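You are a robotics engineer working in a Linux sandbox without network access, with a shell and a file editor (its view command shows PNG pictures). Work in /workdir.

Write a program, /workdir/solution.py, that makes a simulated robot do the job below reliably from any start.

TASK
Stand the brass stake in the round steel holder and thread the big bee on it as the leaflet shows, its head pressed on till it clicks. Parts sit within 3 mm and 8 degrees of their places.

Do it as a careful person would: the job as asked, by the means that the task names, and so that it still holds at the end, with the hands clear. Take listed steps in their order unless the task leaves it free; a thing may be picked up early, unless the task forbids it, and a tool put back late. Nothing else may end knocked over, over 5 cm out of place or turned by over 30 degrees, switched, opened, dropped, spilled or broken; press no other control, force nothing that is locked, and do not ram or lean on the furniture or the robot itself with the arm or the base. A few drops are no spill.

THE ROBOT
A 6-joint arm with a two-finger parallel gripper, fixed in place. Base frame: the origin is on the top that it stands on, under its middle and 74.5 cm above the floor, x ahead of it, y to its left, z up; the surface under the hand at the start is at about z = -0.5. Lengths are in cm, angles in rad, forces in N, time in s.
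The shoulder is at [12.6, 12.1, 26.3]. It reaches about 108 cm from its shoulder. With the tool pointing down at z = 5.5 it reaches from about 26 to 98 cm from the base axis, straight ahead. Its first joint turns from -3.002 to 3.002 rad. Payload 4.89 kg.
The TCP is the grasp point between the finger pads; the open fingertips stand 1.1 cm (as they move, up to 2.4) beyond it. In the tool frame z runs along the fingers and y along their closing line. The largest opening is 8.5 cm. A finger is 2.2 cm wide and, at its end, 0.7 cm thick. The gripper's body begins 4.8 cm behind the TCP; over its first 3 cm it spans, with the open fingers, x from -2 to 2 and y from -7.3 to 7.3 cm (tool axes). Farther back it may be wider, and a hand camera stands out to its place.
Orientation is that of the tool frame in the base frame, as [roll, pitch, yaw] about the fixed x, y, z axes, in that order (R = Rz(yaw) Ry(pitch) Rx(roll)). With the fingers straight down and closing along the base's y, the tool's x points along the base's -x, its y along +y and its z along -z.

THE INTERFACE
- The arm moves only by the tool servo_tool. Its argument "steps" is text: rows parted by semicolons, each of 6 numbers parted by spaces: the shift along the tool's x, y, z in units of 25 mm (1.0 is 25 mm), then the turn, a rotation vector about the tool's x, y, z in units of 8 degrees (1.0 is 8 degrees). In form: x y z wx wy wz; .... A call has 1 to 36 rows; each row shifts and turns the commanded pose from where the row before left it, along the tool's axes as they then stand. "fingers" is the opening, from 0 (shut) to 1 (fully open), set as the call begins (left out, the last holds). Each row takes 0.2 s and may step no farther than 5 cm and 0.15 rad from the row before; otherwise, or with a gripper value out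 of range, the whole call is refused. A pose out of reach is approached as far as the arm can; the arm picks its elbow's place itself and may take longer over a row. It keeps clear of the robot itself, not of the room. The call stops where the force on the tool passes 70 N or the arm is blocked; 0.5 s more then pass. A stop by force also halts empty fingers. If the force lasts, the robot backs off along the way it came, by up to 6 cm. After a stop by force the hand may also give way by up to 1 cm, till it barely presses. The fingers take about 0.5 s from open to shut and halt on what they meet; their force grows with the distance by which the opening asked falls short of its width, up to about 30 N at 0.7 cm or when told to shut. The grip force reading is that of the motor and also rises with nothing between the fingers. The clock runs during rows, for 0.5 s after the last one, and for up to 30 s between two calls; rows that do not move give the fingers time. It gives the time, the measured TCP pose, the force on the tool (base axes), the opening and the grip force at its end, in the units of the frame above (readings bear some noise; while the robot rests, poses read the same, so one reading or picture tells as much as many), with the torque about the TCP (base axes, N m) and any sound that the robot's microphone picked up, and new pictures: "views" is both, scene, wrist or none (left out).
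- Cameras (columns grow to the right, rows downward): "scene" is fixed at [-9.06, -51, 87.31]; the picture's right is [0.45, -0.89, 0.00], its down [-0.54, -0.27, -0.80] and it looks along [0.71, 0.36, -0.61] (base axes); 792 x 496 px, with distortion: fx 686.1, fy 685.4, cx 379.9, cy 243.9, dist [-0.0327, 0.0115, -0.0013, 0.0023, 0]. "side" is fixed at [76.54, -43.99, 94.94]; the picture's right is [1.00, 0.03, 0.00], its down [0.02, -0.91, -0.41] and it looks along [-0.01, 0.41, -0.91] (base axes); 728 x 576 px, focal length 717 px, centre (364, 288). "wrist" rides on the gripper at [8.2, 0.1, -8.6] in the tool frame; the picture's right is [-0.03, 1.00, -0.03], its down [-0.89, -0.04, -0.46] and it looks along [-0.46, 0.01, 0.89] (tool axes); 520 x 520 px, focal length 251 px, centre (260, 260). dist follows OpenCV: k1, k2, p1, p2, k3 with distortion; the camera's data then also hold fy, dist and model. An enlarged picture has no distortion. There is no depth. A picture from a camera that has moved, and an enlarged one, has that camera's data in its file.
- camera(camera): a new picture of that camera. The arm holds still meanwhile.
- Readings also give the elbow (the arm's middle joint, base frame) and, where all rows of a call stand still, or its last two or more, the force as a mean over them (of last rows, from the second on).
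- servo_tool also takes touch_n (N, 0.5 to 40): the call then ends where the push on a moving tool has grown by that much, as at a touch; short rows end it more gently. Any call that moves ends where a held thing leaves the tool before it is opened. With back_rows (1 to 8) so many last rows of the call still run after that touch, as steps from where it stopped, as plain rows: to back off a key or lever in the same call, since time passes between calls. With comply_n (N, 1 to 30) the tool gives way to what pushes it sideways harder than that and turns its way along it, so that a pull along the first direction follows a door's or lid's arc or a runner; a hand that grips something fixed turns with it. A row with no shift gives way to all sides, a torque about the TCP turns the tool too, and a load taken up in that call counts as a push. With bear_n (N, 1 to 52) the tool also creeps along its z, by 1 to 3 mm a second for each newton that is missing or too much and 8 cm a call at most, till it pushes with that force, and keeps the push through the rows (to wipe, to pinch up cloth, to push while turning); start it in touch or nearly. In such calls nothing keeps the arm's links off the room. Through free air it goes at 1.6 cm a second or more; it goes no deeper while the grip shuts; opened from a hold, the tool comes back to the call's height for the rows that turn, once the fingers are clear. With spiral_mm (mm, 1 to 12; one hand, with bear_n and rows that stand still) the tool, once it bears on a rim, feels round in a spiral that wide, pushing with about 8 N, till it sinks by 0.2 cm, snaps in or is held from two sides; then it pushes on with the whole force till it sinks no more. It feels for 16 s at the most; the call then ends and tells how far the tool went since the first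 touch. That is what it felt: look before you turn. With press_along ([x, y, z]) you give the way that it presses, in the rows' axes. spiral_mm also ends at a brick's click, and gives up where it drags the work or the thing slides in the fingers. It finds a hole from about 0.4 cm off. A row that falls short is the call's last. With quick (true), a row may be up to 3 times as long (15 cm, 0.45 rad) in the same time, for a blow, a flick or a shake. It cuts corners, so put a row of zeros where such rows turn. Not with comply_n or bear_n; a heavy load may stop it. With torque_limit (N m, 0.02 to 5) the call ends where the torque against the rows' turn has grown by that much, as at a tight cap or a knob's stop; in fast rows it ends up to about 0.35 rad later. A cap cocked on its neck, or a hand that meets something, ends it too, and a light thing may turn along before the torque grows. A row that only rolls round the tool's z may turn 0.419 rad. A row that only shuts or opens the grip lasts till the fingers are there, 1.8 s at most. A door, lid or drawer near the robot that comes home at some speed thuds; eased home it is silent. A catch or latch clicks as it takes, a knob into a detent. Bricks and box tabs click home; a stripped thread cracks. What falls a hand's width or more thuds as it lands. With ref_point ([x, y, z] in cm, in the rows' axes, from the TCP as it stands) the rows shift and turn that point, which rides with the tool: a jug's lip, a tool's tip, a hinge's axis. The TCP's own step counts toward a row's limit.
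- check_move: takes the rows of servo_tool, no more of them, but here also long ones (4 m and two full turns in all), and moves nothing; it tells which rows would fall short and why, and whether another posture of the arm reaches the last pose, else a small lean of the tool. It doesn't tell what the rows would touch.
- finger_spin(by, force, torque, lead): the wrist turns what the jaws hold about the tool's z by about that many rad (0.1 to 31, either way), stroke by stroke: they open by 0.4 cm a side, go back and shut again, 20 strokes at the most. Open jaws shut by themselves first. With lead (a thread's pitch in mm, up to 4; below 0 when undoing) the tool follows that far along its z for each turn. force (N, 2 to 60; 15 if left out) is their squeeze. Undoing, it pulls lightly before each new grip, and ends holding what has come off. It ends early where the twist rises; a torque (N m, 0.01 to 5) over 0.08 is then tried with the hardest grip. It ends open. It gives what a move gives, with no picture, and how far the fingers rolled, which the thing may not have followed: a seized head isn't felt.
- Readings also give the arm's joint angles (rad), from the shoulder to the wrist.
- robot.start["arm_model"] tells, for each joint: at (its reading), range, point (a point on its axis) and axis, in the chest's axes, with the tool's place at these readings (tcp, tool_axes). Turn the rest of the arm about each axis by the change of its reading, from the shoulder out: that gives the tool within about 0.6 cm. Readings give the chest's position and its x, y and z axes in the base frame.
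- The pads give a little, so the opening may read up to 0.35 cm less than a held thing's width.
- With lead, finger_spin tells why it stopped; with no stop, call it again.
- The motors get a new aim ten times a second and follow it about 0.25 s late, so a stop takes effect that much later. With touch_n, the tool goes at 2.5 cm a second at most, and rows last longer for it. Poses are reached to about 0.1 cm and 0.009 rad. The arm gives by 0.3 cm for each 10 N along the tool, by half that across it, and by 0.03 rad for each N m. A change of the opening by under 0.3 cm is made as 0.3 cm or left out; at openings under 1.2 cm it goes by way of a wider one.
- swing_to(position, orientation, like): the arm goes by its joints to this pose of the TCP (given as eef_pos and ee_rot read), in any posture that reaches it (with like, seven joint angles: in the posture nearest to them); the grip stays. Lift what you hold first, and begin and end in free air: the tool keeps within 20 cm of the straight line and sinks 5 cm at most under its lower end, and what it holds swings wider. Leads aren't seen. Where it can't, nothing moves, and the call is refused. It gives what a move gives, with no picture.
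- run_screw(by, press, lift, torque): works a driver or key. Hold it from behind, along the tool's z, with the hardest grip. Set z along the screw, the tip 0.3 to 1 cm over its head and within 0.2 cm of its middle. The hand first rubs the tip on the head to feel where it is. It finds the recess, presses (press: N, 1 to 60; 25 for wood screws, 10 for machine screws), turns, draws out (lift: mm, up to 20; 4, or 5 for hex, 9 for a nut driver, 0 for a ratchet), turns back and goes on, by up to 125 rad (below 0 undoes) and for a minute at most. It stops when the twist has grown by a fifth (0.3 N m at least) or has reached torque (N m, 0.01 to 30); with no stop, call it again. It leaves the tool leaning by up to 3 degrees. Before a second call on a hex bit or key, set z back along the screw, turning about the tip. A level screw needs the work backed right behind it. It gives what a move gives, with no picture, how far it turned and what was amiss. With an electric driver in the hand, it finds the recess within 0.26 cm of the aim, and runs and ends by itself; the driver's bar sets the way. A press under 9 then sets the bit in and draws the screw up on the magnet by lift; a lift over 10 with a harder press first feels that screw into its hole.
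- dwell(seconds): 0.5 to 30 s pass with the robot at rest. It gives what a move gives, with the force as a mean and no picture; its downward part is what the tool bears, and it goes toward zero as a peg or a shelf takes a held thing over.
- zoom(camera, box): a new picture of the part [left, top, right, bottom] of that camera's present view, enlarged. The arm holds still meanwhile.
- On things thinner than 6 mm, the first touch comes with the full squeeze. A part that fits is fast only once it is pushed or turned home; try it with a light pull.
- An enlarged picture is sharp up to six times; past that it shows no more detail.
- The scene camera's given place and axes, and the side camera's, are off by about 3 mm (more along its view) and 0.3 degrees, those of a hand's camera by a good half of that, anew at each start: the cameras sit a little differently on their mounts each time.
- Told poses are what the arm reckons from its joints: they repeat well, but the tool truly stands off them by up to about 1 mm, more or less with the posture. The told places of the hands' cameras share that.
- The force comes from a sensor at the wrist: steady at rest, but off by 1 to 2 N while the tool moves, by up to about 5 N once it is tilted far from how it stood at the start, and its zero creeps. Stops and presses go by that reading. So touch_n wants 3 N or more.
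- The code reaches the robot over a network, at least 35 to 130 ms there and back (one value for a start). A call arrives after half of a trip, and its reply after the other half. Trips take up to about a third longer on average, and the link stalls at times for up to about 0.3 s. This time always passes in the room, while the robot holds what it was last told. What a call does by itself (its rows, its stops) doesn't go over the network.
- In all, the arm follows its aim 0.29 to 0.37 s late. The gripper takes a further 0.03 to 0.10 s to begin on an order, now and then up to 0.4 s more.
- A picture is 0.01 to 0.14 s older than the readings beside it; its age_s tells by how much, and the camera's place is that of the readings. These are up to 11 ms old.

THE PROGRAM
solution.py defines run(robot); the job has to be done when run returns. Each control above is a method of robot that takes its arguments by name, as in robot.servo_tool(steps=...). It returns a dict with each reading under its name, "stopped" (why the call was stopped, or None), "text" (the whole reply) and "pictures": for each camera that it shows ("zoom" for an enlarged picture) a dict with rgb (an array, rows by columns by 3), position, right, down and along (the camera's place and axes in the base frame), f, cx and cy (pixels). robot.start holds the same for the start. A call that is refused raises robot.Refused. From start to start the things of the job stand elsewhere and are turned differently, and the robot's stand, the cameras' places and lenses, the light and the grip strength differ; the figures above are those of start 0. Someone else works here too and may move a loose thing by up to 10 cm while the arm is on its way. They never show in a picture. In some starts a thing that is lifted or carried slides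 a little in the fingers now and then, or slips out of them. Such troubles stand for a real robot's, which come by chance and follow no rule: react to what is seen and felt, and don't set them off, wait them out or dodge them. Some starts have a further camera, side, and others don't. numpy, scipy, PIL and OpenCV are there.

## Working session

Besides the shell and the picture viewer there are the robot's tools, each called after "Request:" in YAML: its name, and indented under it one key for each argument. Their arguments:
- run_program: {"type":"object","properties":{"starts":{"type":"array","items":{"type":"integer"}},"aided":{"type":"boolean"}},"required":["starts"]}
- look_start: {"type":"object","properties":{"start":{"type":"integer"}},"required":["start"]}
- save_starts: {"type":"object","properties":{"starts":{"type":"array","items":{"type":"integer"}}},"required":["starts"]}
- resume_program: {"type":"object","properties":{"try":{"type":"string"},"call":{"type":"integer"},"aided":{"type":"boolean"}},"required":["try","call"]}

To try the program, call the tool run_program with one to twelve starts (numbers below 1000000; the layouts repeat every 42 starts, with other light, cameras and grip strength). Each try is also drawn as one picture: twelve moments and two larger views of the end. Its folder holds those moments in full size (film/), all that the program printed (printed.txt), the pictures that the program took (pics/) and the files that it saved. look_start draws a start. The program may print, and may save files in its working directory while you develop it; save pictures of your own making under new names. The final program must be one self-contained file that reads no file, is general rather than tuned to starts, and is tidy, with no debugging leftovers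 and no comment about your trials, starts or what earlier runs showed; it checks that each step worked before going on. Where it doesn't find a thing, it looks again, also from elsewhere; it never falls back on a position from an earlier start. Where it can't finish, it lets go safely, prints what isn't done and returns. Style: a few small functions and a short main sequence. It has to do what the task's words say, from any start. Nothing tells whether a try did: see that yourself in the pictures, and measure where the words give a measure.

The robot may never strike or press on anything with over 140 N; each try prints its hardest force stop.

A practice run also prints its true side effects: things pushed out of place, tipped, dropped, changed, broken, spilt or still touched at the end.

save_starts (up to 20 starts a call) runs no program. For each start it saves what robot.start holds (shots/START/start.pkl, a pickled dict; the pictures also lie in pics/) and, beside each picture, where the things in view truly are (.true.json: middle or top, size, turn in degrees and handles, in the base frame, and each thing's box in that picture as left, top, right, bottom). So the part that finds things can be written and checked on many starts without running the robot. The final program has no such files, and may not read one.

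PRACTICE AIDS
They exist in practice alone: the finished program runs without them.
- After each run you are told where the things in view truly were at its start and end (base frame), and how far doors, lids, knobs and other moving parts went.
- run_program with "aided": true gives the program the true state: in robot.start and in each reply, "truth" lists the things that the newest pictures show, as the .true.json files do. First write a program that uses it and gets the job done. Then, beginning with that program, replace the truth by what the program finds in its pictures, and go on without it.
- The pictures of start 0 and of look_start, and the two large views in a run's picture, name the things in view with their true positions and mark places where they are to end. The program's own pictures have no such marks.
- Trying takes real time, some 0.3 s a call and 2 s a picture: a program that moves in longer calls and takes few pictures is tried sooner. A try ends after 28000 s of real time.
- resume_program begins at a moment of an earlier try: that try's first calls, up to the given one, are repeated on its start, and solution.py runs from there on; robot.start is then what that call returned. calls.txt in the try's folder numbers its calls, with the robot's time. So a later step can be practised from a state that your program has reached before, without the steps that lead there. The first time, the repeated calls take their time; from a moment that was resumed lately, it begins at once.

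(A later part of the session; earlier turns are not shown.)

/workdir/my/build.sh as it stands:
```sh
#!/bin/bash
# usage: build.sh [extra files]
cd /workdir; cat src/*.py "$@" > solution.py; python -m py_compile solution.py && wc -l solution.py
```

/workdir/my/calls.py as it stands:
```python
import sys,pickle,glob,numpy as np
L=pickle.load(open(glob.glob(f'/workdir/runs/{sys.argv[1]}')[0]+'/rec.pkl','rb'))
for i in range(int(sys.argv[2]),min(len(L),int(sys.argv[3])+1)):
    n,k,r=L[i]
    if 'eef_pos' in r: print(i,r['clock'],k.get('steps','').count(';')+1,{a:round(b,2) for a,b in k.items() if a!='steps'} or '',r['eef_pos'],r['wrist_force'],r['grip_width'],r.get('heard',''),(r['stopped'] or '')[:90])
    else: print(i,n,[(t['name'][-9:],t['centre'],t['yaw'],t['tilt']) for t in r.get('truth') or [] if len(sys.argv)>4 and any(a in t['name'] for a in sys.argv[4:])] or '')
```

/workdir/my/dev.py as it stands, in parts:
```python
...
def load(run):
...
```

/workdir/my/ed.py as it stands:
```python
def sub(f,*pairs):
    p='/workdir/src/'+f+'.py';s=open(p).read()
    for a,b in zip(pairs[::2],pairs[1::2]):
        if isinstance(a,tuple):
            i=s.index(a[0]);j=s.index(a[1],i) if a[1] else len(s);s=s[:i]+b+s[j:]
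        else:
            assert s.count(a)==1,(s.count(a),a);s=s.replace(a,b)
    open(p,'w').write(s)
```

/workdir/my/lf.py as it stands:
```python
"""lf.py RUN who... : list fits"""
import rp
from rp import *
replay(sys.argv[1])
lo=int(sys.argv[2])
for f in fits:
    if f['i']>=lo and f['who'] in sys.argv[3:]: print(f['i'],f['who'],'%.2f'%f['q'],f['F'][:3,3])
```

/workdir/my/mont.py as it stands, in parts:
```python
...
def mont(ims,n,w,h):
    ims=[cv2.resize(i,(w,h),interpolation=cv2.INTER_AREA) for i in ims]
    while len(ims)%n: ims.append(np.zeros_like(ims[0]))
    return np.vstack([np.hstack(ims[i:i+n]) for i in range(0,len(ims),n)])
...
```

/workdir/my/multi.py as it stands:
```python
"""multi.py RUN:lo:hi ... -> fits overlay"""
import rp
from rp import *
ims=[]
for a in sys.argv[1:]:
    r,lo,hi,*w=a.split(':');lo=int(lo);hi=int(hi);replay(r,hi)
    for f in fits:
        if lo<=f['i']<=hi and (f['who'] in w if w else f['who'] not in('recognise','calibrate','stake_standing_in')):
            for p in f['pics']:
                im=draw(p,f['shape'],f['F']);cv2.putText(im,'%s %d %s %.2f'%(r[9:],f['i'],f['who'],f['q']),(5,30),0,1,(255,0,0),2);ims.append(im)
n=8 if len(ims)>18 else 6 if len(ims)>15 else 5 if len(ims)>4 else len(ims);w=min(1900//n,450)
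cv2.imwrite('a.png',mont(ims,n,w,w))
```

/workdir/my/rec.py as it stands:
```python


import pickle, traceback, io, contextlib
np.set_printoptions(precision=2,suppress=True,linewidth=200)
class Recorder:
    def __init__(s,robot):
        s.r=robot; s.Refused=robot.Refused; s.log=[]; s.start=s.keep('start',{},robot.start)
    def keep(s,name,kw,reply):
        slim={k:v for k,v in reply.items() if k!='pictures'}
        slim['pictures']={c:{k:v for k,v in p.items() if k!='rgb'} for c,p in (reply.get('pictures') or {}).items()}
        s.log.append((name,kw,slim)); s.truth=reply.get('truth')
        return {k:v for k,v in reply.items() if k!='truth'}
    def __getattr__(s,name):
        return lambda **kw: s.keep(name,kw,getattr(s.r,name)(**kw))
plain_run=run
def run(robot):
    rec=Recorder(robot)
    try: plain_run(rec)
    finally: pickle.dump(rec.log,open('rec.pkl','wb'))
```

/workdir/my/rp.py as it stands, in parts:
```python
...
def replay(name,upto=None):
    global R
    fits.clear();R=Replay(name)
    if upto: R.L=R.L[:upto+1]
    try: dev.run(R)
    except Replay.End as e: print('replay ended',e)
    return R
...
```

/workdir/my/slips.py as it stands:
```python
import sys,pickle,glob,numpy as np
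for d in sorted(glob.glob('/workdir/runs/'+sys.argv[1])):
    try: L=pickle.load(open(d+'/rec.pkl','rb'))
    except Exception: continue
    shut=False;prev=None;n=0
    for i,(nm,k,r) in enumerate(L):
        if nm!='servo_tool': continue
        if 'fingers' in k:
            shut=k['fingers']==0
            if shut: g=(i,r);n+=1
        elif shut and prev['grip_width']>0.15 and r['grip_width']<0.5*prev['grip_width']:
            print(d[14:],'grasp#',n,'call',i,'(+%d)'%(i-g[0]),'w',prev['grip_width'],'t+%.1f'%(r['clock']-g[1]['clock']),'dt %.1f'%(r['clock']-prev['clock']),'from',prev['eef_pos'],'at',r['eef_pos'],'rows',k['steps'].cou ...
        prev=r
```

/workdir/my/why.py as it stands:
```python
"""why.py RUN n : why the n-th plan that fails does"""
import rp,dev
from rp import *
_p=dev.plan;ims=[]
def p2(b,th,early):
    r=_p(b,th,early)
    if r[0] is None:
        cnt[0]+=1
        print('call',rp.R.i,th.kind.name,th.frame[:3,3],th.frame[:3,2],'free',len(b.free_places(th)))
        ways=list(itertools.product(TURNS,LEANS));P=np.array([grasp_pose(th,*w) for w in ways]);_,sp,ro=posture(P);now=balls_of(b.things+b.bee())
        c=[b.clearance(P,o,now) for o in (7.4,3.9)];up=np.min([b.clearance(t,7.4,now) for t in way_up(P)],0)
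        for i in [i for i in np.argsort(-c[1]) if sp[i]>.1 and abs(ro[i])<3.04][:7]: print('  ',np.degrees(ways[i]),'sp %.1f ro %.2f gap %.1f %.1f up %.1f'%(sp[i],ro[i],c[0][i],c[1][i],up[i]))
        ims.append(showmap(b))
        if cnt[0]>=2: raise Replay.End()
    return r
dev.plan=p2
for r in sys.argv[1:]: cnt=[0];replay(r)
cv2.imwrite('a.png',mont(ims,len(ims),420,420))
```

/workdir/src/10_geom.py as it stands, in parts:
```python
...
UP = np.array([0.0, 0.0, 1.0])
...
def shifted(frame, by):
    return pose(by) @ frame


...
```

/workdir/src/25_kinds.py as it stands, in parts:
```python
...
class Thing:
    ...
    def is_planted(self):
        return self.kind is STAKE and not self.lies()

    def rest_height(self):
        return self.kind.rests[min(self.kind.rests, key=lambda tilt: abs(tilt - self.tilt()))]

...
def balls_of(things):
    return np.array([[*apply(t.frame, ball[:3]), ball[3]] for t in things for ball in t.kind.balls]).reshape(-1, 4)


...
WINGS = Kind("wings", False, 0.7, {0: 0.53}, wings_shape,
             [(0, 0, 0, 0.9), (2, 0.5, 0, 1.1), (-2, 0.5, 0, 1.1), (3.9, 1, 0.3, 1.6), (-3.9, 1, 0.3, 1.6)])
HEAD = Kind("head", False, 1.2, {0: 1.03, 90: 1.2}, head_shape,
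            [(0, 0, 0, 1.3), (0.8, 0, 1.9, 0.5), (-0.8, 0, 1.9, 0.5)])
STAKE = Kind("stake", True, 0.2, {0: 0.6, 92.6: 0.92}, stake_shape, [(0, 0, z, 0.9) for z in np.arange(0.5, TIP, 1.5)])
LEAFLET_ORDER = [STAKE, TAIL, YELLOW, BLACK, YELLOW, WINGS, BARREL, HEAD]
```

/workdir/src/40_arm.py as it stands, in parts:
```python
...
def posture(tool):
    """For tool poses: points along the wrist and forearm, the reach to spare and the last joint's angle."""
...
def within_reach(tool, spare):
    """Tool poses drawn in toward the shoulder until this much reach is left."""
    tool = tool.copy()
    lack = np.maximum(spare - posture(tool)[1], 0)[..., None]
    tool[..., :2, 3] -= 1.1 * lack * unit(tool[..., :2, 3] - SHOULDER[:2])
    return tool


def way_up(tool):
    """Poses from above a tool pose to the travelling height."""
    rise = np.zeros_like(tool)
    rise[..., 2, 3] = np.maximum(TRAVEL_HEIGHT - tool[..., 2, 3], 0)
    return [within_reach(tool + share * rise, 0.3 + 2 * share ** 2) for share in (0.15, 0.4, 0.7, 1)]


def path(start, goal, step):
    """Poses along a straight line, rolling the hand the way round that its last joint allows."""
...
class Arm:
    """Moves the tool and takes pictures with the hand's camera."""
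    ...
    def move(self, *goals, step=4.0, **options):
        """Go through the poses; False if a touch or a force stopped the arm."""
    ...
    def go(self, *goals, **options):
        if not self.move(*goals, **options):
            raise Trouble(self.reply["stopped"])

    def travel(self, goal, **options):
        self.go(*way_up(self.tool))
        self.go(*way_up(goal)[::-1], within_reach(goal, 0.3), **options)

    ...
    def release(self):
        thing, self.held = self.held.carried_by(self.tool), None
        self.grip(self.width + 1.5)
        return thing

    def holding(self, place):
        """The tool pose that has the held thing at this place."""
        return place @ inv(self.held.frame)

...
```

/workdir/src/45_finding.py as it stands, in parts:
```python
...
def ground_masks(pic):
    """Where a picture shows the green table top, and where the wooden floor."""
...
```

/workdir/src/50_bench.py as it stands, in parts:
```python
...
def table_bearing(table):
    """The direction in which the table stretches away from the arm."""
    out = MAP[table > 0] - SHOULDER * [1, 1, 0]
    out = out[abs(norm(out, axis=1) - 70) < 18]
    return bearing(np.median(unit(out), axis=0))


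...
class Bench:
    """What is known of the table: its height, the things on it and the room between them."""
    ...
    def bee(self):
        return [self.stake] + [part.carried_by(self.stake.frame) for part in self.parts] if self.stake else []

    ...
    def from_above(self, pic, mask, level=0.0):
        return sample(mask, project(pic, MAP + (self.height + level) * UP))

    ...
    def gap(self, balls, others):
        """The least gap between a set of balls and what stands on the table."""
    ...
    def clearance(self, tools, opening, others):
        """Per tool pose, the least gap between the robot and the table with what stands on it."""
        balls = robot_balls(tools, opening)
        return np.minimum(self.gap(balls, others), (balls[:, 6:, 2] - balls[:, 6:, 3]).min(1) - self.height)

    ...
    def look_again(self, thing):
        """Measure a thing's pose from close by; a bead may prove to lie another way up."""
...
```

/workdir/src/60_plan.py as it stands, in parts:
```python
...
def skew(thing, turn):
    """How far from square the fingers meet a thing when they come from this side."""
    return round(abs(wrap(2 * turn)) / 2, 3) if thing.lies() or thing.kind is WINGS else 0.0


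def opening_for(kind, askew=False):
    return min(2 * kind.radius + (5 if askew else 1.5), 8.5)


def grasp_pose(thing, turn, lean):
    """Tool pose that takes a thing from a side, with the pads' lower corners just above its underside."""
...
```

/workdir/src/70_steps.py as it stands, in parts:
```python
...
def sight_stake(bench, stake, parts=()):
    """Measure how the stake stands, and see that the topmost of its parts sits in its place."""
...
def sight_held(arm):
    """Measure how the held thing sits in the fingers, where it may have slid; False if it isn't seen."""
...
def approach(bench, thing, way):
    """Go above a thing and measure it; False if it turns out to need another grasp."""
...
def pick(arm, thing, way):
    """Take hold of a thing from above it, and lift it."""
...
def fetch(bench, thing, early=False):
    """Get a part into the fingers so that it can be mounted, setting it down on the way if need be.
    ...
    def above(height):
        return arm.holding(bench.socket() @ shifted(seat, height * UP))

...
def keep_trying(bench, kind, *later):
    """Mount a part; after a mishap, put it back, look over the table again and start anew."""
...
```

View /workdir/my/b.png

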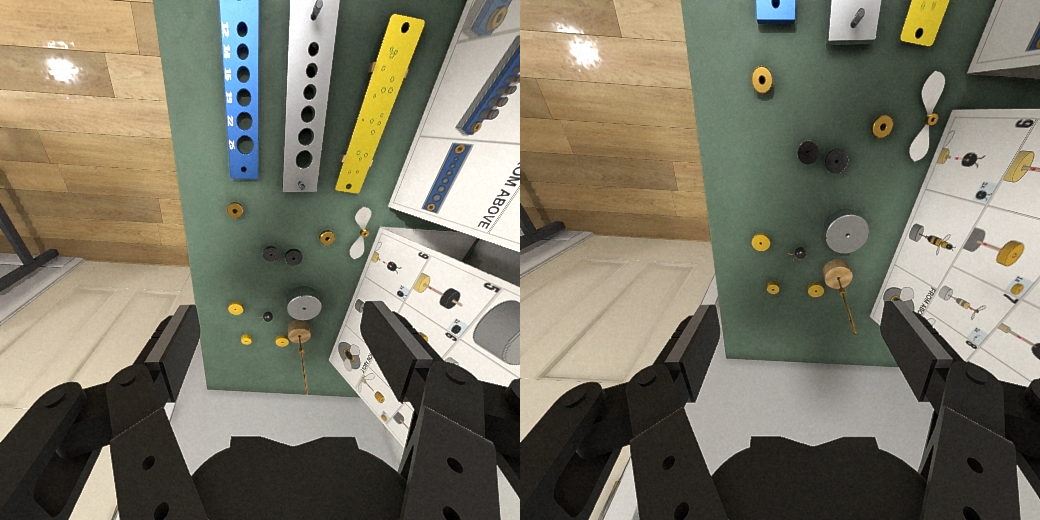

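```bash
cd /workdir/my; cp -r ../src src_v2; cat > e2.py <<'E'
from ed import sub
sub('60_plan','''    return min(2 * kind.radius + (5 if askew else 1.5), 8.5)''','''    return min(2 * kind.radius + (5 if askew and kind is not WINGS else 1.5), 8.5)''',
'''    height = thing.rest_height() + centre[2] - frame[2, 3] - spare
''','''    if kind is WINGS and skew(thing, turn):  # by the top of the hub, above the blades
        centre, spare = centre + 0.4 * UP, 0.6
    height = thing.rest_height() + centre[2] - frame[2, 3] - spare
''',
'''        here[:, skews > {WINGS: 0.55, HEAD: 1.6}.get(kind, 1.1)] = -np.inf''','''        here[:, skews > (1.6 if kind in (WINGS, HEAD) else 1.1)] = -np.inf''',
'''def seat_level(''','''def is_clear(bench, tools):
    """Whether the hand can pass through these poses with the thing that it holds."""
    others, held = balls_of(bench.things + bench.bee()), balls_of(map(bench.arm.held.carried_by, tools))
    return (abs(posture(tools)[2]).max() < 3 and bench.clearance(tools, bench.arm.width, others).min() > 0.8
            and bench.gap(held, others) > 0.2 and (held[:, 2] - held[:, 3]).min() > bench.height + 1)


def low_route(bench, goal):
    """Poses that bring the held thing above a tool pose, keeping it low for as long as the way is clear."""
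    start = bench.arm.tool
    way = (goal - start)[:3, 3]
    for rise, share in itertools.product((0, 2, 4, 7, 11, 15, 20), (0.8, 0.6, 0.4, 0.2, 0)):
        top, turned_hand = max(rise, way[2] + 2), shifted(goal, way * [share - 1, share - 1, -1])
        corners = [shifted(start, rise * UP), shifted(turned_hand, rise * UP), shifted(turned_hand, top * UP),
                   shifted(goal, (top - way[2]) * UP)]
        tools = within_reach(np.concatenate([path(a, b, 3.0) for a, b in zip(corners, corners[1:])]), 0.35)
        if is_clear(bench, tools):
            return [within_reach(corners[0], 0.35), *tools]
    return way_up(start) + way_up(goal)[::-1]


def seat_level(''')
sub('70_steps',('def approach(','def pick('),'''def approach(bench, thing, way):
    """Go above a thing and measure it; False if it turns out to need another grasp."""
    expected = thing.frame
    bench.arm.travel(shifted(grasp_pose(thing, *way), 5 * UP), fingers=opening_for(thing.kind, skew(thing, way[0])) / 8.5)
    if thing.is_planted():
        sight_stake(bench, thing)
    else:
        bench.look_again(thing)
    return norm((thing.frame - expected)[:3, :3]) < 0.2 and posture(grasp_pose(thing, *way))[1] > 0.25


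''',
('def put_down(','def fetch('),'''def carry(bench, goal):
    bench.arm.go(*low_route(bench, goal), within_reach(goal, 0.3))


def put_down(bench, place):
    """Set the held thing down and rise from it; gives the thing as it was left."""
    arm = bench.arm
    hover = (3.5 if arm.held.kind is STAKE else 2) * UP
    carry(bench, shifted(arm.holding(place), hover))
    sight_held(arm)
    arm.go(shifted(arm.holding(place), hover))
    arm.move(arm.holding(place), touch_n=4)
    thing = arm.release()
    arm.go(*way_up(arm.tool)[:1], step=1.0)
    return Thing(thing.kind, place)


''',
'thing = put_down(bench.arm, stop)','thing = put_down(bench, stop)',
'arm.travel(above(entry + 1.5))','carry(bench, above(entry + 1.5))',
('def clear_hands(','def keep_trying('),'''def clear_hands(bench):
    if bench.arm.held:
        put_down(bench, bench.arm.taken_from)
    bench.arm.go(*way_up(bench.arm.tool))


''',
'clear_hands(bench.arm)','clear_hands(bench)',
'''    arm, to_do = Arm(robot), list(LEAFLET_ORDER)
    try:
        bench = Bench(arm)
''','''    bench, to_do = Bench(Arm(robot)), list(LEAFLET_ORDER)
    try:
        bench.face_table()
''',
'''        clear_hands(arm)''','''        clear_hands(bench)''')
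sub('50_bench','''        scene = arm.robot.camera(camera="scene")["pictures"]["scene"]
        self.bearing = table_bearing(self.from_above(scene, ground_masks(scene)[0]))
''','''        self.bearing = 0.0
''',
'''    def survey(self''','''    def face_table(self):
        scene = self.arm.robot.camera(camera="scene")["pictures"]["scene"]
        self.bearing = table_bearing(self.from_above(scene, ground_masks(scene)[0]))

    def survey(self''')
E
python e2.py; ./build.sh my/rec.py
```

```text
1185 solution.py
```

Request:
run_program:
  starts: [15,16,24,6,26,27]
  aided: true

```text
start 15: the program ran to its end; ended at 484 s after 358 calls; force stops 0; side effects: none; picture: runs/022_start15/film.png
truly, at the start (base frame, cm): round steel holder middle [83.4, 17.2, 1.0], turned 10.0 degrees; brass stake middle [93.4, 17.9, 7.9], turned -45.0 degrees; tapered tail bead middle [71.0, 8.4, 0.3], turned -161.0 degrees; flat bead middle [98.7, 14.5, -0.1], turned -106.0 degrees; flat bead middle [72.0, 13.2, -0.1], turned 149.0 degrees; flat bead middle [87.7, 1.7, -0.1], turned -30.0 degrees; pair of large wings middle [65.4, 24.9, 0.0], turned -170.0 degrees; barrel bead middle [98.7, 4.9, 0.1], turned -31.0 degrees; bee head middle [89.5, 9.1, 0.5], turned 33.0 degrees; cutter leaflet middle [38.7, 37.2, 12.6], turned 1.0 degrees; round punch middle [29.7, 16.0, 2.3], turned 1.0 degrees; round punch middle [29.6, 20.6, 2.3], turned 1.0 degrees; can strip middle [47.6, 20.4, 0.6], turned -3.0 degrees; round punch middle [29.8, 11.4, 2.3], turned 1.0 degrees; strip rest middle [47.6, 20.4, -0.1], turned -3.0 degrees; cutter die middle [47.7, 10.7, 1.8], turned 6.0 degrees
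truly, at the end (base frame, cm): round steel holder middle [83.4, 17.2, 1.0], turned 10.0 degrees; brass stake middle [93.4, 17.9, 7.9], turned -45.0 degrees; tapered tail bead middle [71.0, 8.4, 0.3], turned -161.0 degrees; flat bead middle [98.7, 14.5, -0.1], turned -106.0 degrees; flat bead middle [71.7, 13.2, -0.1], turned 151.0 degrees; flat bead middle [87.7, 1.7, -0.1], turned -30.0 degrees; pair of large wings middle [74.1, 12.3, 0.0], turned 93.0 degrees; barrel bead middle [98.7, 4.9, 0.1], turned -31.0 degrees; bee head middle [89.5, 9.1, 0.5], turned 33.0 degrees; thumb nut middle [66.8, 18.8, 0.0], turned 44.0 degrees; thumb nut middle [62.9, 1.0, 0.0], turned 80.0 degrees; bee leaflet middle [84.7, 38.3, 12.6], turned 1.0 degrees; wooden stake rest middle [93.3, 18.0, 0.8], turned 5.0 degrees; cutter die middle [47.7, 10.7, 1.8], turned 6.0 degrees; can strip middle [47.6, 20.4, 0.6], turned -3.0 degrees; strip rest middle [47.6, 20.4, -0.1], turned -3.0 degrees
Setback: the wings slipped out of the fingers.
Setback: the fingers met something on their way to the black flat bead.
Setback: the fingers met something on their way to the black flat bead.
Setback: the fingers met something on their way to the black flat bead.
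Setback: the fingers met something on their way to the black flat bead.
Setback: the fingers met something on their way to the black flat bead.
Setback: the fingers met something on their way to the black flat bead.
Not done: the stake could not be put in its place. Not in place: stake, tail bead, yellow flat bead, black flat bead, yellow flat bead, wings, barrel bead, head.

start 16: the program ran to its end; ended at 432 s after 268 calls; force stops 0; side effects: none; picture: runs/022_start16/film.png
truly, at the start (base frame, cm): round steel holder middle [7.7, 70.6, 1.4], turned 48.0 degrees; brass stake middle [10.2, 80.6, 8.3], turned 135.0 degrees; tapered tail bead middle [13.2, 58.4, 0.7], turned 167.0 degrees; flat bead middle [1.7, 83.2, 0.2], turned 125.0 degrees; flat bead middle [4.9, 61.1, 0.2], turned -38.0 degrees; flat bead middle [23.7, 66.5, 0.2], turned -8.0 degrees; pair of large wings middle [17.6, 88.8, 0.3], turned -13.0 degrees; barrel bead middle [4.2, 92.1, 0.5], turned -161.0 degrees; bee head middle [-1.9, 72.3, 0.9], turned 160.0 degrees; thumb nut middle [16.9, 51.6, 0.4], turned -162.0 degrees; guide plate middle [13.2, 36.2, 0.4], turned 70.0 degrees; cutter die middle [4.7, 39.1, 2.2], turned 76.0 degrees; thumb nut middle [2.7, 54.6, 0.4], turned -169.0 degrees; round punch middle [12.4, 19.5, 2.7], turned 77.0 degrees; can strip middle [-4.4, 42.8, 0.9], turned 87.0 degrees; round punch middle [8.0, 20.6, 2.7], turned 77.0 degrees
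truly, at the end (base frame, cm): round steel holder middle [7.7, 70.6, 1.4], turned 48.0 degrees; brass stake middle [7.6, 70.4, 8.3], turned 133.0 degrees; tapered tail bead middle [7.6, 70.4, 8.3], turned 180.0 degrees; flat bead middle [7.6, 70.4, 9.8], turned 72.0 degrees; flat bead middle [7.7, 70.4, 10.9], turned -39.0 degrees; flat bead middle [7.6, 70.3, 12.0], turned 11.0 degrees; pair of large wings middle [6.8, 70.4, 13.2], turned 78.0 degrees; barrel bead middle [7.6, 70.2, 14.4], turned -52.0 degrees; bee head middle [7.6, 70.2, 16.9], turned 75.0 degrees; wooden stake rest middle [10.2, 80.4, 1.2], turned 71.0 degrees; thumb nut middle [16.9, 51.6, 0.4], turned -162.0 degrees; thumb nut middle [2.7, 54.6, 0.4], turned -169.0 degrees; bee leaflet middle [-13.1, 84.8, 12.9], turned 76.0 degrees

start 24: the program ran to its end; ended at 360 s after 226 calls; force stops 0; side effects: none; picture: runs/022_start24/film.png
truly, at the start (base frame, cm): round steel holder middle [72.5, 26.0, 0.9], turned -60.0 degrees; brass stake middle [80.5, 26.7, 7.8], turned 22.0 degrees; tapered tail bead middle [59.0, 6.0, 0.2], turned -143.0 degrees; flat bead middle [58.3, 27.5, -0.2], turned -75.0 degrees; flat bead middle [74.2, 9.3, -0.2], turned 90.0 degrees; flat bead middle [61.1, 13.2, -0.2], turned -71.0 degrees; pair of large wings middle [67.9, 7.8, -0.1], turned -70.0 degrees; barrel bead middle [63.3, 22.7, 0.0], turned 49.0 degrees; bee head middle [72.0, 15.7, 0.4], turned 110.0 degrees; cutter leaflet middle [23.7, 37.5, 12.5], turned 14.0 degrees; can strip middle [35.6, 20.7, 0.5], turned 17.0 degrees; strip rest middle [35.6, 20.7, -0.2], turned 17.0 degrees; round punch middle [18.3, 19.4, 2.2], turned 14.0 degrees; round punch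 middle [19.4, 14.9, 2.2], turned 14.0 degrees; cutter die middle [37.0, 12.0, 1.7], turned 23.0 degrees; round punch middle [20.5, 10.4, 2.2], turned 14.0 degrees
truly, at the end (base frame, cm): round steel holder middle [72.5, 26.0, 0.9], turned -60.0 degrees; brass stake middle [72.3, 26.0, 7.8], turned 21.0 degrees; tapered tail bead middle [72.2, 26.0, 7.8], turned -112.0 degrees; flat bead middle [72.2, 26.0, 9.4], turned -47.0 degrees; flat bead middle [72.2, 26.0, 10.4], turned 100.0 degrees; flat bead middle [72.1, 26.0, 11.5], turned -67.0 degrees; pair of large wings middle [72.0, 26.8, 12.7], turned 10.0 degrees; barrel bead middle [72.0, 26.0, 14.0], turned -101.0 degrees; bee head middle [72.0, 26.0, 16.5], turned 10.0 degrees; bee leaflet middle [72.7, 47.5, 12.5], turned 15.0 degrees; wooden stake rest middle [80.5, 26.6, 0.7], turned 22.0 degrees; thumb nut middle [57.0, 18.7, -0.1], turned 67.0 degrees; thumb nut middle [51.7, 15.1, -0.1], turned 148.0 degrees

start 6: the program ran to its end; ended at 371 s after 260 calls; force stops 0; side effects: none; picture: runs/022_start6/film.png
truly, at the start (base frame, cm): round steel holder middle [75.4, 29.2, 0.8], turned -180.0 degrees; brass stake middle [83.7, 35.2, 7.7], turned 64.0 degrees; tapered tail bead middle [68.4, 18.7, 0.1], turned 158.0 degrees; flat bead middle [88.7, 27.1, -0.3], turned -174.0 degrees; flat bead middle [66.7, 12.3, -0.3], turned -84.0 degrees; flat bead middle [85.9, 12.4, -0.3], turned 62.0 degrees; pair of large wings middle [76.9, 20.1, -0.2], turned -14.0 degrees; barrel bead middle [63.9, 29.2, -0.1], turned 142.0 degrees; bee head middle [98.2, 31.4, 0.3], turned -53.0 degrees; cutter die middle [44.5, 15.8, 1.6], turned 11.0 degrees; guide plate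 middle [47.8, 5.8, -0.2], turned 21.0 degrees; can strip middle [41.7, 25.5, 0.4], turned 22.0 degrees; thumb nut middle [60.3, 16.0, -0.2], turned 119.0 degrees; strip rest middle [41.7, 25.5, -0.3], turned 22.0 degrees; round punch middle [28.8, 7.1, 2.1], turned 15.0 degrees; round punch middle [27.6, 11.5, 2.1], turned 15.0 degrees
truly, at the end (base frame, cm): round steel holder middle [75.4, 29.2, 0.8], turned -180.0 degrees; brass stake middle [75.3, 29.2, 7.7], turned 65.0 degrees; tapered tail bead middle [75.3, 29.2, 7.7], turned 168.0 degrees; flat bead middle [75.2, 29.2, 9.3], turned -176.0 degrees; flat bead middle [75.2, 29.2, 10.3], turned -74.0 degrees; flat bead middle [75.2, 29.2, 11.4], turned 71.0 degrees; pair of large wings middle [75.0, 30.0, 12.6], turned 10.0 degrees; barrel bead middle [75.1, 29.1, 13.9], turned 124.0 degrees; bee head middle [75.1, 29.1, 16.4], turned 11.0 degrees; wooden stake rest middle [83.6, 35.2, 0.6], turned 12.0 degrees; bee leaflet middle [79.3, 52.3, 12.4], turned 17.0 degrees; thumb nut middle [60.3, 16.0, -0.2], turned 119.0 degrees; thumb nut middle [58.0, 28.5, -0.2], turned 51.0 degrees
Setback: the barrel bead is no longer where it was seen.

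start 26: the program ran to its end; ended at 394 s after 264 calls; force stops 0; side effects: none; picture: runs/022_start26/film.png
truly, at the start (base frame, cm): round steel holder middle [78.6, -2.3, 1.7], turned -11.0 degrees; brass stake middle [91.1, -3.6, 8.6], turned 42.0 degrees; tapered tail bead middle [75.1, -12.5, 1.0], turned 61.0 degrees; flat bead middle [101.2, 4.4, 0.5], turned -9.0 degrees; flat bead middle [70.0, 4.0, 0.5], turned -98.0 degrees; flat bead middle [63.8, -10.7, 0.5], turned -78.0 degrees; pair of large wings middle [90.3, -16.8, 0.6], turned 83.0 degrees; barrel bead middle [77.0, 10.4, 0.8], turned -160.0 degrees; bee head middle [80.3, -15.7, 1.2], turned -21.0 degrees; thumb nut middle [62.1, -2.3, 0.7], turned 47.0 degrees; cutter die middle [45.2, 2.8, 2.5], turned -9.0 degrees; thumb nut middle [64.1, 2.7, 0.7], turned 40.0 degrees; can strip middle [47.5, 12.1, 1.2], turned -3.0 degrees; strip rest middle [47.5, 12.1, 0.6], turned -3.0 degrees; guide plate middle [44.2, -12.3, 0.7], turned -13.0 degrees; cutter leaflet middle [41.6, 29.2, 13.2], turned -9.0 degrees
truly, at the end (base frame, cm): round steel holder middle [78.6, -2.3, 1.7], turned -11.0 degrees; brass stake middle [78.7, -2.5, 8.6], turned 40.0 degrees; tapered tail bead middle [78.8, -2.5, 8.5], turned 64.0 degrees; flat bead middle [78.7, -2.5, 10.1], turned 107.0 degrees; flat bead middle [78.8, -2.7, 11.2], turned -101.0 degrees; flat bead middle [78.8, -2.7, 12.3], turned -64.0 degrees; pair of large wings middle [78.7, -3.5, 13.4], turned 169.0 degrees; barrel bead middle [78.9, -2.8, 14.7], turned 119.0 degrees; bee head middle [78.9, -2.8, 17.2], turned 170.0 degrees; wooden stake rest middle [91.0, -3.6, 1.5], turned -18.0 degrees; bee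 leaflet middle [86.2, 21.9, 13.2], turned -11.0 degrees; thumb nut middle [64.1, 2.7, 0.7], turned 40.0 degrees; thumb nut middle [62.1, -2.3, 0.7], turned 47.0 degrees
Setback: the yellow flat bead is no longer where it was seen.

start 27: the program ran to its end; ended at 611 s after 363 calls; force stops 0; side effects: none; picture: runs/022_start27/film.png
truly, at the start (base frame, cm): round steel holder middle [28.6, -91.6, 0.7], turned 31.0 degrees; brass stake middle [17.2, -70.4, 7.6], turned -82.0 degrees; tapered tail bead middle [24.7, -48.0, 0.0], turned -106.0 degrees; flat bead middle [15.8, -62.7, -0.4], turned -148.0 degrees; flat bead middle [31.3, -63.8, -0.4], turned 72.0 degrees; flat bead middle [4.6, -70.5, -0.4], turned 72.0 degrees; pair of large wings middle [17.1, -55.5, -0.3], turned 38.0 degrees; barrel bead middle [33.6, -46.1, -0.2], turned 105.0 degrees; bee head middle [31.2, -77.7, 0.2], turned -47.0 degrees; thumb nut middle [16.8, -47.0, -0.3], turned 43.0 degrees; can strip middle [23.5, -29.4, 0.3], turned -82.0 degrees; strip rest middle [23.5, -29.4, -0.4], turned -82.0 degrees; cutter die middle [14.0, -31.5, 1.5], turned -71.0 degrees; thumb nut middle [5.9, -50.2, -0.3], turned 39.0 degrees; cutter leaflet middle [38.3, -19.7, 12.3], turned -81.0 degrees; guide plate middle [4.3, -33.4, -0.3], turned -79.0 degrees
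truly, at the end (base frame, cm): round steel holder middle [28.6, -91.6, 0.7], turned 31.0 degrees; brass stake middle [28.4, -91.4, 7.6], turned -72.0 degrees; tapered tail bead middle [28.4, -91.4, 7.6], turned 91.0 degrees; flat bead middle [28.4, -91.3, 11.3], turned 72.0 degrees; flat bead middle [28.4, -91.4, 10.3], turned -48.0 degrees; flat bead middle [28.4, -91.4, 9.2], turned -106.0 degrees; pair of large wings middle [29.0, -90.8, 12.5], turned -50.0 degrees; barrel bead middle [28.3, -91.3, 13.8], turned -56.0 degrees; bee head middle [28.2, -91.3, 16.3], turned -50.0 degrees; bee leaflet middle [47.6, -72.5, 12.3], turned -82.0 degrees; wooden stake rest middle [17.1, -70.5, 0.5], turned -80.0 degrees
Setback: the head is no longer where it was seen.
Setback: no grasp suits the head.
Setback: no grasp suits the head.
```

```bash
cd /workdir/my; python slips.py '022*'; python calls.py 022_start15 40 50 wings; cat > p1.py <<'E'
"""p1.py RUN:call ... -> pictures"""
from dev import *
ims=[]
for a in sys.argv[1:]:
    r,*cs=a.split(':');L=load(r)
    for c in cs:
        c=int(c)
        while L[c][0]!='zoom': c+=1
        im=L[c][2]['pictures']['zoom']['rgb'][...,::-1].copy();cv2.putText(im,'%s %d'%(r[9:],c),(5,30),0,1,(255,0,0),2);ims.append(im)
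n=min(len(ims),5);cv2.imwrite('b.png',mont(ims,n,380,380))
E
python lf.py 022_start15 0 look_again | awk '{printf "%s:%s ", $1,$3}'; python why.py 022_start27 | cut -c1-100
```

```text
022_start15 grasp# 1 call 44 (+2) w 1.4 t+4.6 dt 2.9 from [65.21, 25.57, 6.04] at [76.5, 8.7, 6.4] rows 15 stopped in row 11: the held thing left t None
40 53.3 2  [65.25, 25.4, 6.0] [0.0, -0.9, 0.7] 2.88  
41 55.6 2 {'touch_n': 5} [65.27, 25.5, 2.5] [-0.2, -0.4, 0.6] 2.88  
42 56.9 2 {'fingers': 0.0} [65.26, 25.49, 2.5] [-0.1, -0.6, 0.7] 1.4  
43 58.6 5  [65.21, 25.57, 6.04] [0.3, -0.6, -0.2] 1.4  
44 61.5 15  [76.5, 8.7, 6.4] [0.2, -0.2, 0.1] 0.0  stopped in row 11: the held thing left the tool; the commanded pose is now the measured on
45 63.8 8  [76.45, 8.74, 30.97] [0.1, -0.3, -0.2] 0.0  
46 65.5 5  [76.45, 8.74, 30.96] [0.3, -0.4, -0.1] 0.0  
47 68.6 12 {'fingers': 1.0} [51.3, 0.87, 31.03] [0.3, -0.1, 0.4] 8.53  
48 zoom [('rge wings', [74.0, 12.5, 0.0], 94.0, 0)]
49 zoom [('rge wings', [74.0, 12.5, 0.0], 94.0, 0)]
50 zoom [('rge wings', [74.0, 12.5, 0.0], 94.0, 0)]
Setback::wings Setback::fingers Setback::fingers Setback::fingers Setback::fingers Setback::fingers Setback::fingers Not:the 39:0.86 85:0.77 85:0.77 85:0.07 177:0.80 177:0.80 177:0.06 241:0.77 241:0.77 241:0.08 286:0.89 286:0.89 286:0.07 321:0.88 321:0.88 321:0.08 355:0.87 355:0.87 355:0.07 Setback: the head is no longer where it was seen.
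Setback: no grasp suits the head.
Setback: no grasp suits the head.Traceback (most recent call last):
  File "/workdir/my/why.py", line 18, in <module>
    cv2.imwrite('a.png',mont(ims,len(ims),420,420))
                        ~~~~^^^^^^^^^^^^^^^^^^^^^^
  File "/workdir/my/mont.py", line 4, in mont
    while len(ims)%n: ims.append(np.zeros_like(ims[0]))
          ~~~~~~~~^~
ZeroDivisionError: integer modulo by zero
```

```bash
cd /workdir/my; cat > pl.py <<'E'
"""pl.py RUN : list plans"""
import rp,dev
from rp import *
_p=dev.plan
def p2(b,th,early):
    r=_p(b,th,early)
    if not early or r[1] is not None or r[0] is None:
      if len(sys.argv)<3 or sys.argv[2] in th.kind.name: print('call',rp.R.i,th.kind.name,'early' if early else '',th.frame[:3,3].round(1),th.frame[:3,2].round(2),th.frame[:3,0].round(2),None if r[0] is None else np.degrees(r[0]),None if r[1] is None else r[1][:3,3].round(1))
    return r
dev.plan=p2
_s=dev.Bench.survey
def s2(b,*a):
    _s(b,*a)
    if 'survey' in sys.argv: print('survey',rp.R.i,[(t.kind.name[:7],*t.frame[:2,3].round().tolist(),round(float(t.quality),2)) for t in b.things])
dev.Bench.survey=s2
replay(sys.argv[1])
E
python pl.py 022_start27 head; python pl.py 022_start15 '' survey | head -9; python p1.py 022_start15:85
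```

```text
call 32 head early [ 31.8 -77.3   0.3] [-0.74 -0.67 -0.  ] [ 0.67 -0.73 -0.09] [  0. -30.] [  4.5 -60.    0.2]
Setback: the head is no longer where it was seen.
call 68 head early [ 23.8 -76.5   0.3] [-0.97  0.25  0.  ] [-0.25 -0.97 -0.07] [180.   0.] [  4.5 -61.5   0.3]
call 71 head early [ 23.6 -76.2   0.3] [-0.95  0.09 -0.31] [-0.21 -0.9   0.37] [0. 0.] [  7.5 -81.    0.3]
call 74 head early [ 23.7 -76.3   0.3] [-0.99  0.12  0.  ] [-0.1  -0.81  0.58] [0. 0.] [  7.5 -81.    0.3]
call 77 head early [ 23.7 -76.3   0.3] [-0.94  0.12 -0.31] [-0.14 -0.99  0.06] [0. 0.] [  7.5 -81.    0.3]
call 80 head early [ 23.7 -76.3   0.3] [-1.    0.08  0.  ] [-0.07 -0.84 -0.54] [0. 0.] [  7.5 -81.    0.3]
call 83 head early [ 23.7 -76.3   0.3] [-0.95  0.1  -0.31] [-0.23 -0.88  0.41] [0. 0.] [  7.5 -81.    0.3]
Setback: no grasp suits the head.
call 110 head early [ 23.6 -76.4   0.3] [-0.99 -0.11 -0.  ] [-0.04  0.34  0.94] [180.   0.] [  4.5 -60.    0.3]
call 113 head early [ 23.6 -76.2   0.3] [-0.95  0.09 -0.31] [-0.21 -0.9   0.38] [0. 0.] [  7.5 -81.    0.3]
call 116 head early [ 23.7 -76.3   0.3] [-0.99  0.12  0.  ] [-0.1  -0.81  0.58] [0. 0.] [  7.5 -81.    0.3]
call 119 head early [ 23.7 -76.3   0.3] [-0.95  0.08 -0.32] [ 0.04 -0.94 -0.35] [0. 0.] [  7.5 -81.    0.3]
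call 122 head early [ 23.7 -76.3   0.3] [-0.99  0.12  0.  ] [-0.1  -0.81  0.58] [0. 0.] [  7.5 -81.    0.3]
call 135 head early [  7.5 -81.    0.3] [0.22 0.98 0.  ] [-0.79  0.18  0.58] [  0. -40.] [  4.5 -60.    0.2]
Setback: no grasp suits the head.
call 164 head early [  7.5 -80.7   0.3] [ 0.25  0.97 -0.  ] [-0.96  0.25 -0.11] [  0. -40.] [  4.5 -60.    0.2]
call 167 head early [  7.6 -80.8   0.3] [ 0.18  0.93 -0.31] [-0.86  0.3   0.41] [  0. -40.] [  7.5 -81.    0.2]
call 331 head  [  7.5 -81.    0.2] [0. 0. 1.] [-0.5   0.87  0.  ] [340.  10.] None
survey 33 [('wings', 65.0, 26.0, 0.82), ('thumb n', 63.0, 1.0, 0.68), ('black f', 72.0, 13.0, 0.55), ('thumb n', 67.0, 19.0, 0.71), ('tail be', 71.0, 8.0, 0.55), ('holder', 83.0, 17.0, 0.95), ('stake r', 93.0, 18.0, 0.79), ('stake', 93.0, 18.0, 0.81), ('yellow ', 99.0, 15.0, 0.95), ('yellow ', 88.0, 2.0, 0.89), ('barrel ', 99.0, 5.0, 0.92), ('head', 89.0, 10.0, 0.76)]
call 36 wings early [65.3 25.8 -0.2] [0. 0. 1.] [-0.99 -0.16  0.  ] [ 60. -10.] [79.5  4.5 -0.2]
Setback: the wings slipped out of the fingers.
survey 82 [('thumb n', 63.0, 1.0, 0.62), ('black f', 72.0, 13.0, 0.73), ('wings', 75.0, 13.0, 0.78), ('tail be', 71.0, 8.0, 0.69), ('thumb n', 67.0, 19.0, 0.64), ('holder', 83.0, 17.0, 0.98), ('stake r', 93.0, 18.0, 0.79), ('stake', 93.0, 18.0, 0.82), ('yellow ', 99.0, 15.0, 0.95), ('yellow ', 88.0, 2.0, 0.92), ('barrel ', 99.0, 5.0, 0.93), ('head', 89.0, 10.0, 0.8)]
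call 82 black flat bead early [71.8 13.3 -0.1] [0. 0. 1.] [1. 0. 0.] [270.  25.] [79.5  1.5 -0.1]
Setback: the fingers met something on their way to the black flat bead.
survey 113 [('thumb n', 63.0, 1.0, 0.69), ('wings', 75.0, 13.0, 0.88), ('thumb n', 67.0, 19.0, 0.7), ('tail be', 71.0, 8.0, 0.52), ('holder', 83.0, 17.0, 0.93), ('stake r', 93.0, 18.0, 0.79), ('stake', 93.0, 18.0, 0.83), ('yellow ', 99.0, 15.0, 0.93), ('yellow ', 88.0, 2.0, 0.86), ('barrel ', 99.0, 5.0, 0.89), ('head', 89.0, 10.0, 0.85)]
survey 139 [('thumb n', 63.0, 1.0, 0.64), ('wings', 75.0, 13.0, 0.85), ('thumb n', 67.0, 19.0, 0.75), ('tail be', 71.0, 8.0, 0.52), ('holder', 83.0, 17.0, 0.95), ('stake r', 93.0, 18.0, 0.76), ('stake', 93.0, 18.0, 0.81), ('yellow ', 99.0, 15.0, 0.93), ('yellow ', 88.0, 2.0, 0.89), ('barrel ', 99.0, 5.0, 0.93), ('head', 89.0, 10.0, 0.82)]
survey 174 [('thumb n', 63.0, 1.0, 0.62), ('black f', 72.0, 13.0, 0.73), ('wings', 75.0, 13.0, 0.77), ('tail be', 71.0, 8.0, 0.63), ('thumb n', 67.0, 19.0, 0.65), ('holder', 83.0, 17.0, 0.95), ('stake r', 93.0, 18.0, 0.79), ('stake', 93.0, 18.0, 0.83), ('yellow ', 99.0, 15.0, 0.96), ('yellow ', 88.0, 2.0, 0.92), ('barrel ', 99.0, 5.0, 0.94), ('head', 89.0, 10.0, 0.84)]
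```

View /workdir/my/b.png

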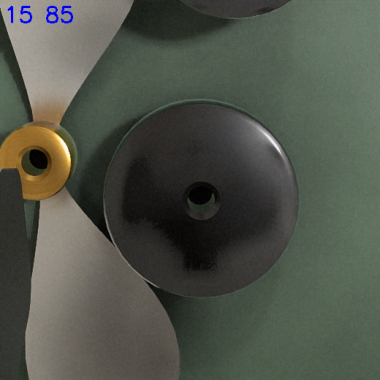

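```bash
cd /workdir/my; python calls.py 022_start15 84 88 flat tail wings; python calls.py 022_start27 71 74 head;python calls.py 022_start27 167 167 head; python multi.py 022_start27:71:77:look_again 022_start27:167:176 >/dev/null
```

```text
84 109.0 20 {'fingers': 0.6} [71.67, 13.63, 7.13] [0.7, -0.3, 0.2] 5.08  
85 zoom [('tail bead', [71.0, 8.4, 0.3], -161.0, 0), ('flat bead', [98.7, 14.5, -0.1], -106.0, 0), ('flat bead', [71.7, 13.3, -0.1], 151.0, 0), ('flat bead', [87.7, 1.7, -0.1], -30.0, 0), ('rge wings', [74.0, 12.5, 0.0], 94.0, 0)]
86 111.8 2  [71.83, 13.61, 5.46] [1.1, -0.1, 0.0] 5.08  
87 114.0 2 {'touch_n': 5} [71.8, 13.59, 2.43] [0.5, 0.0, 0.4] 5.12  stopped in row 2: the force on the tool changed by as much as was asked; the commanded pos
88 116.9 11  [71.94, 13.61, 31.04] [0.6, -0.3, -0.9] 5.12  
71 zoom [('bee head', [22.9, -76.1, 0.0], -103.0, 108)]
72 103.8 8  [23.63, -76.51, 30.99] [0.3, -0.2, -0.7] 3.93  
73 110.9 32 {'fingers': 0.46} [23.58, -76.18, 6.63] [0.6, -0.3, -0.3] 3.93  
74 zoom [('bee head', [22.9, -76.1, 0.0], -103.0, 108)]
167 zoom [('bee head', [7.7, -79.9, 0.0], 161.0, 108)]
```

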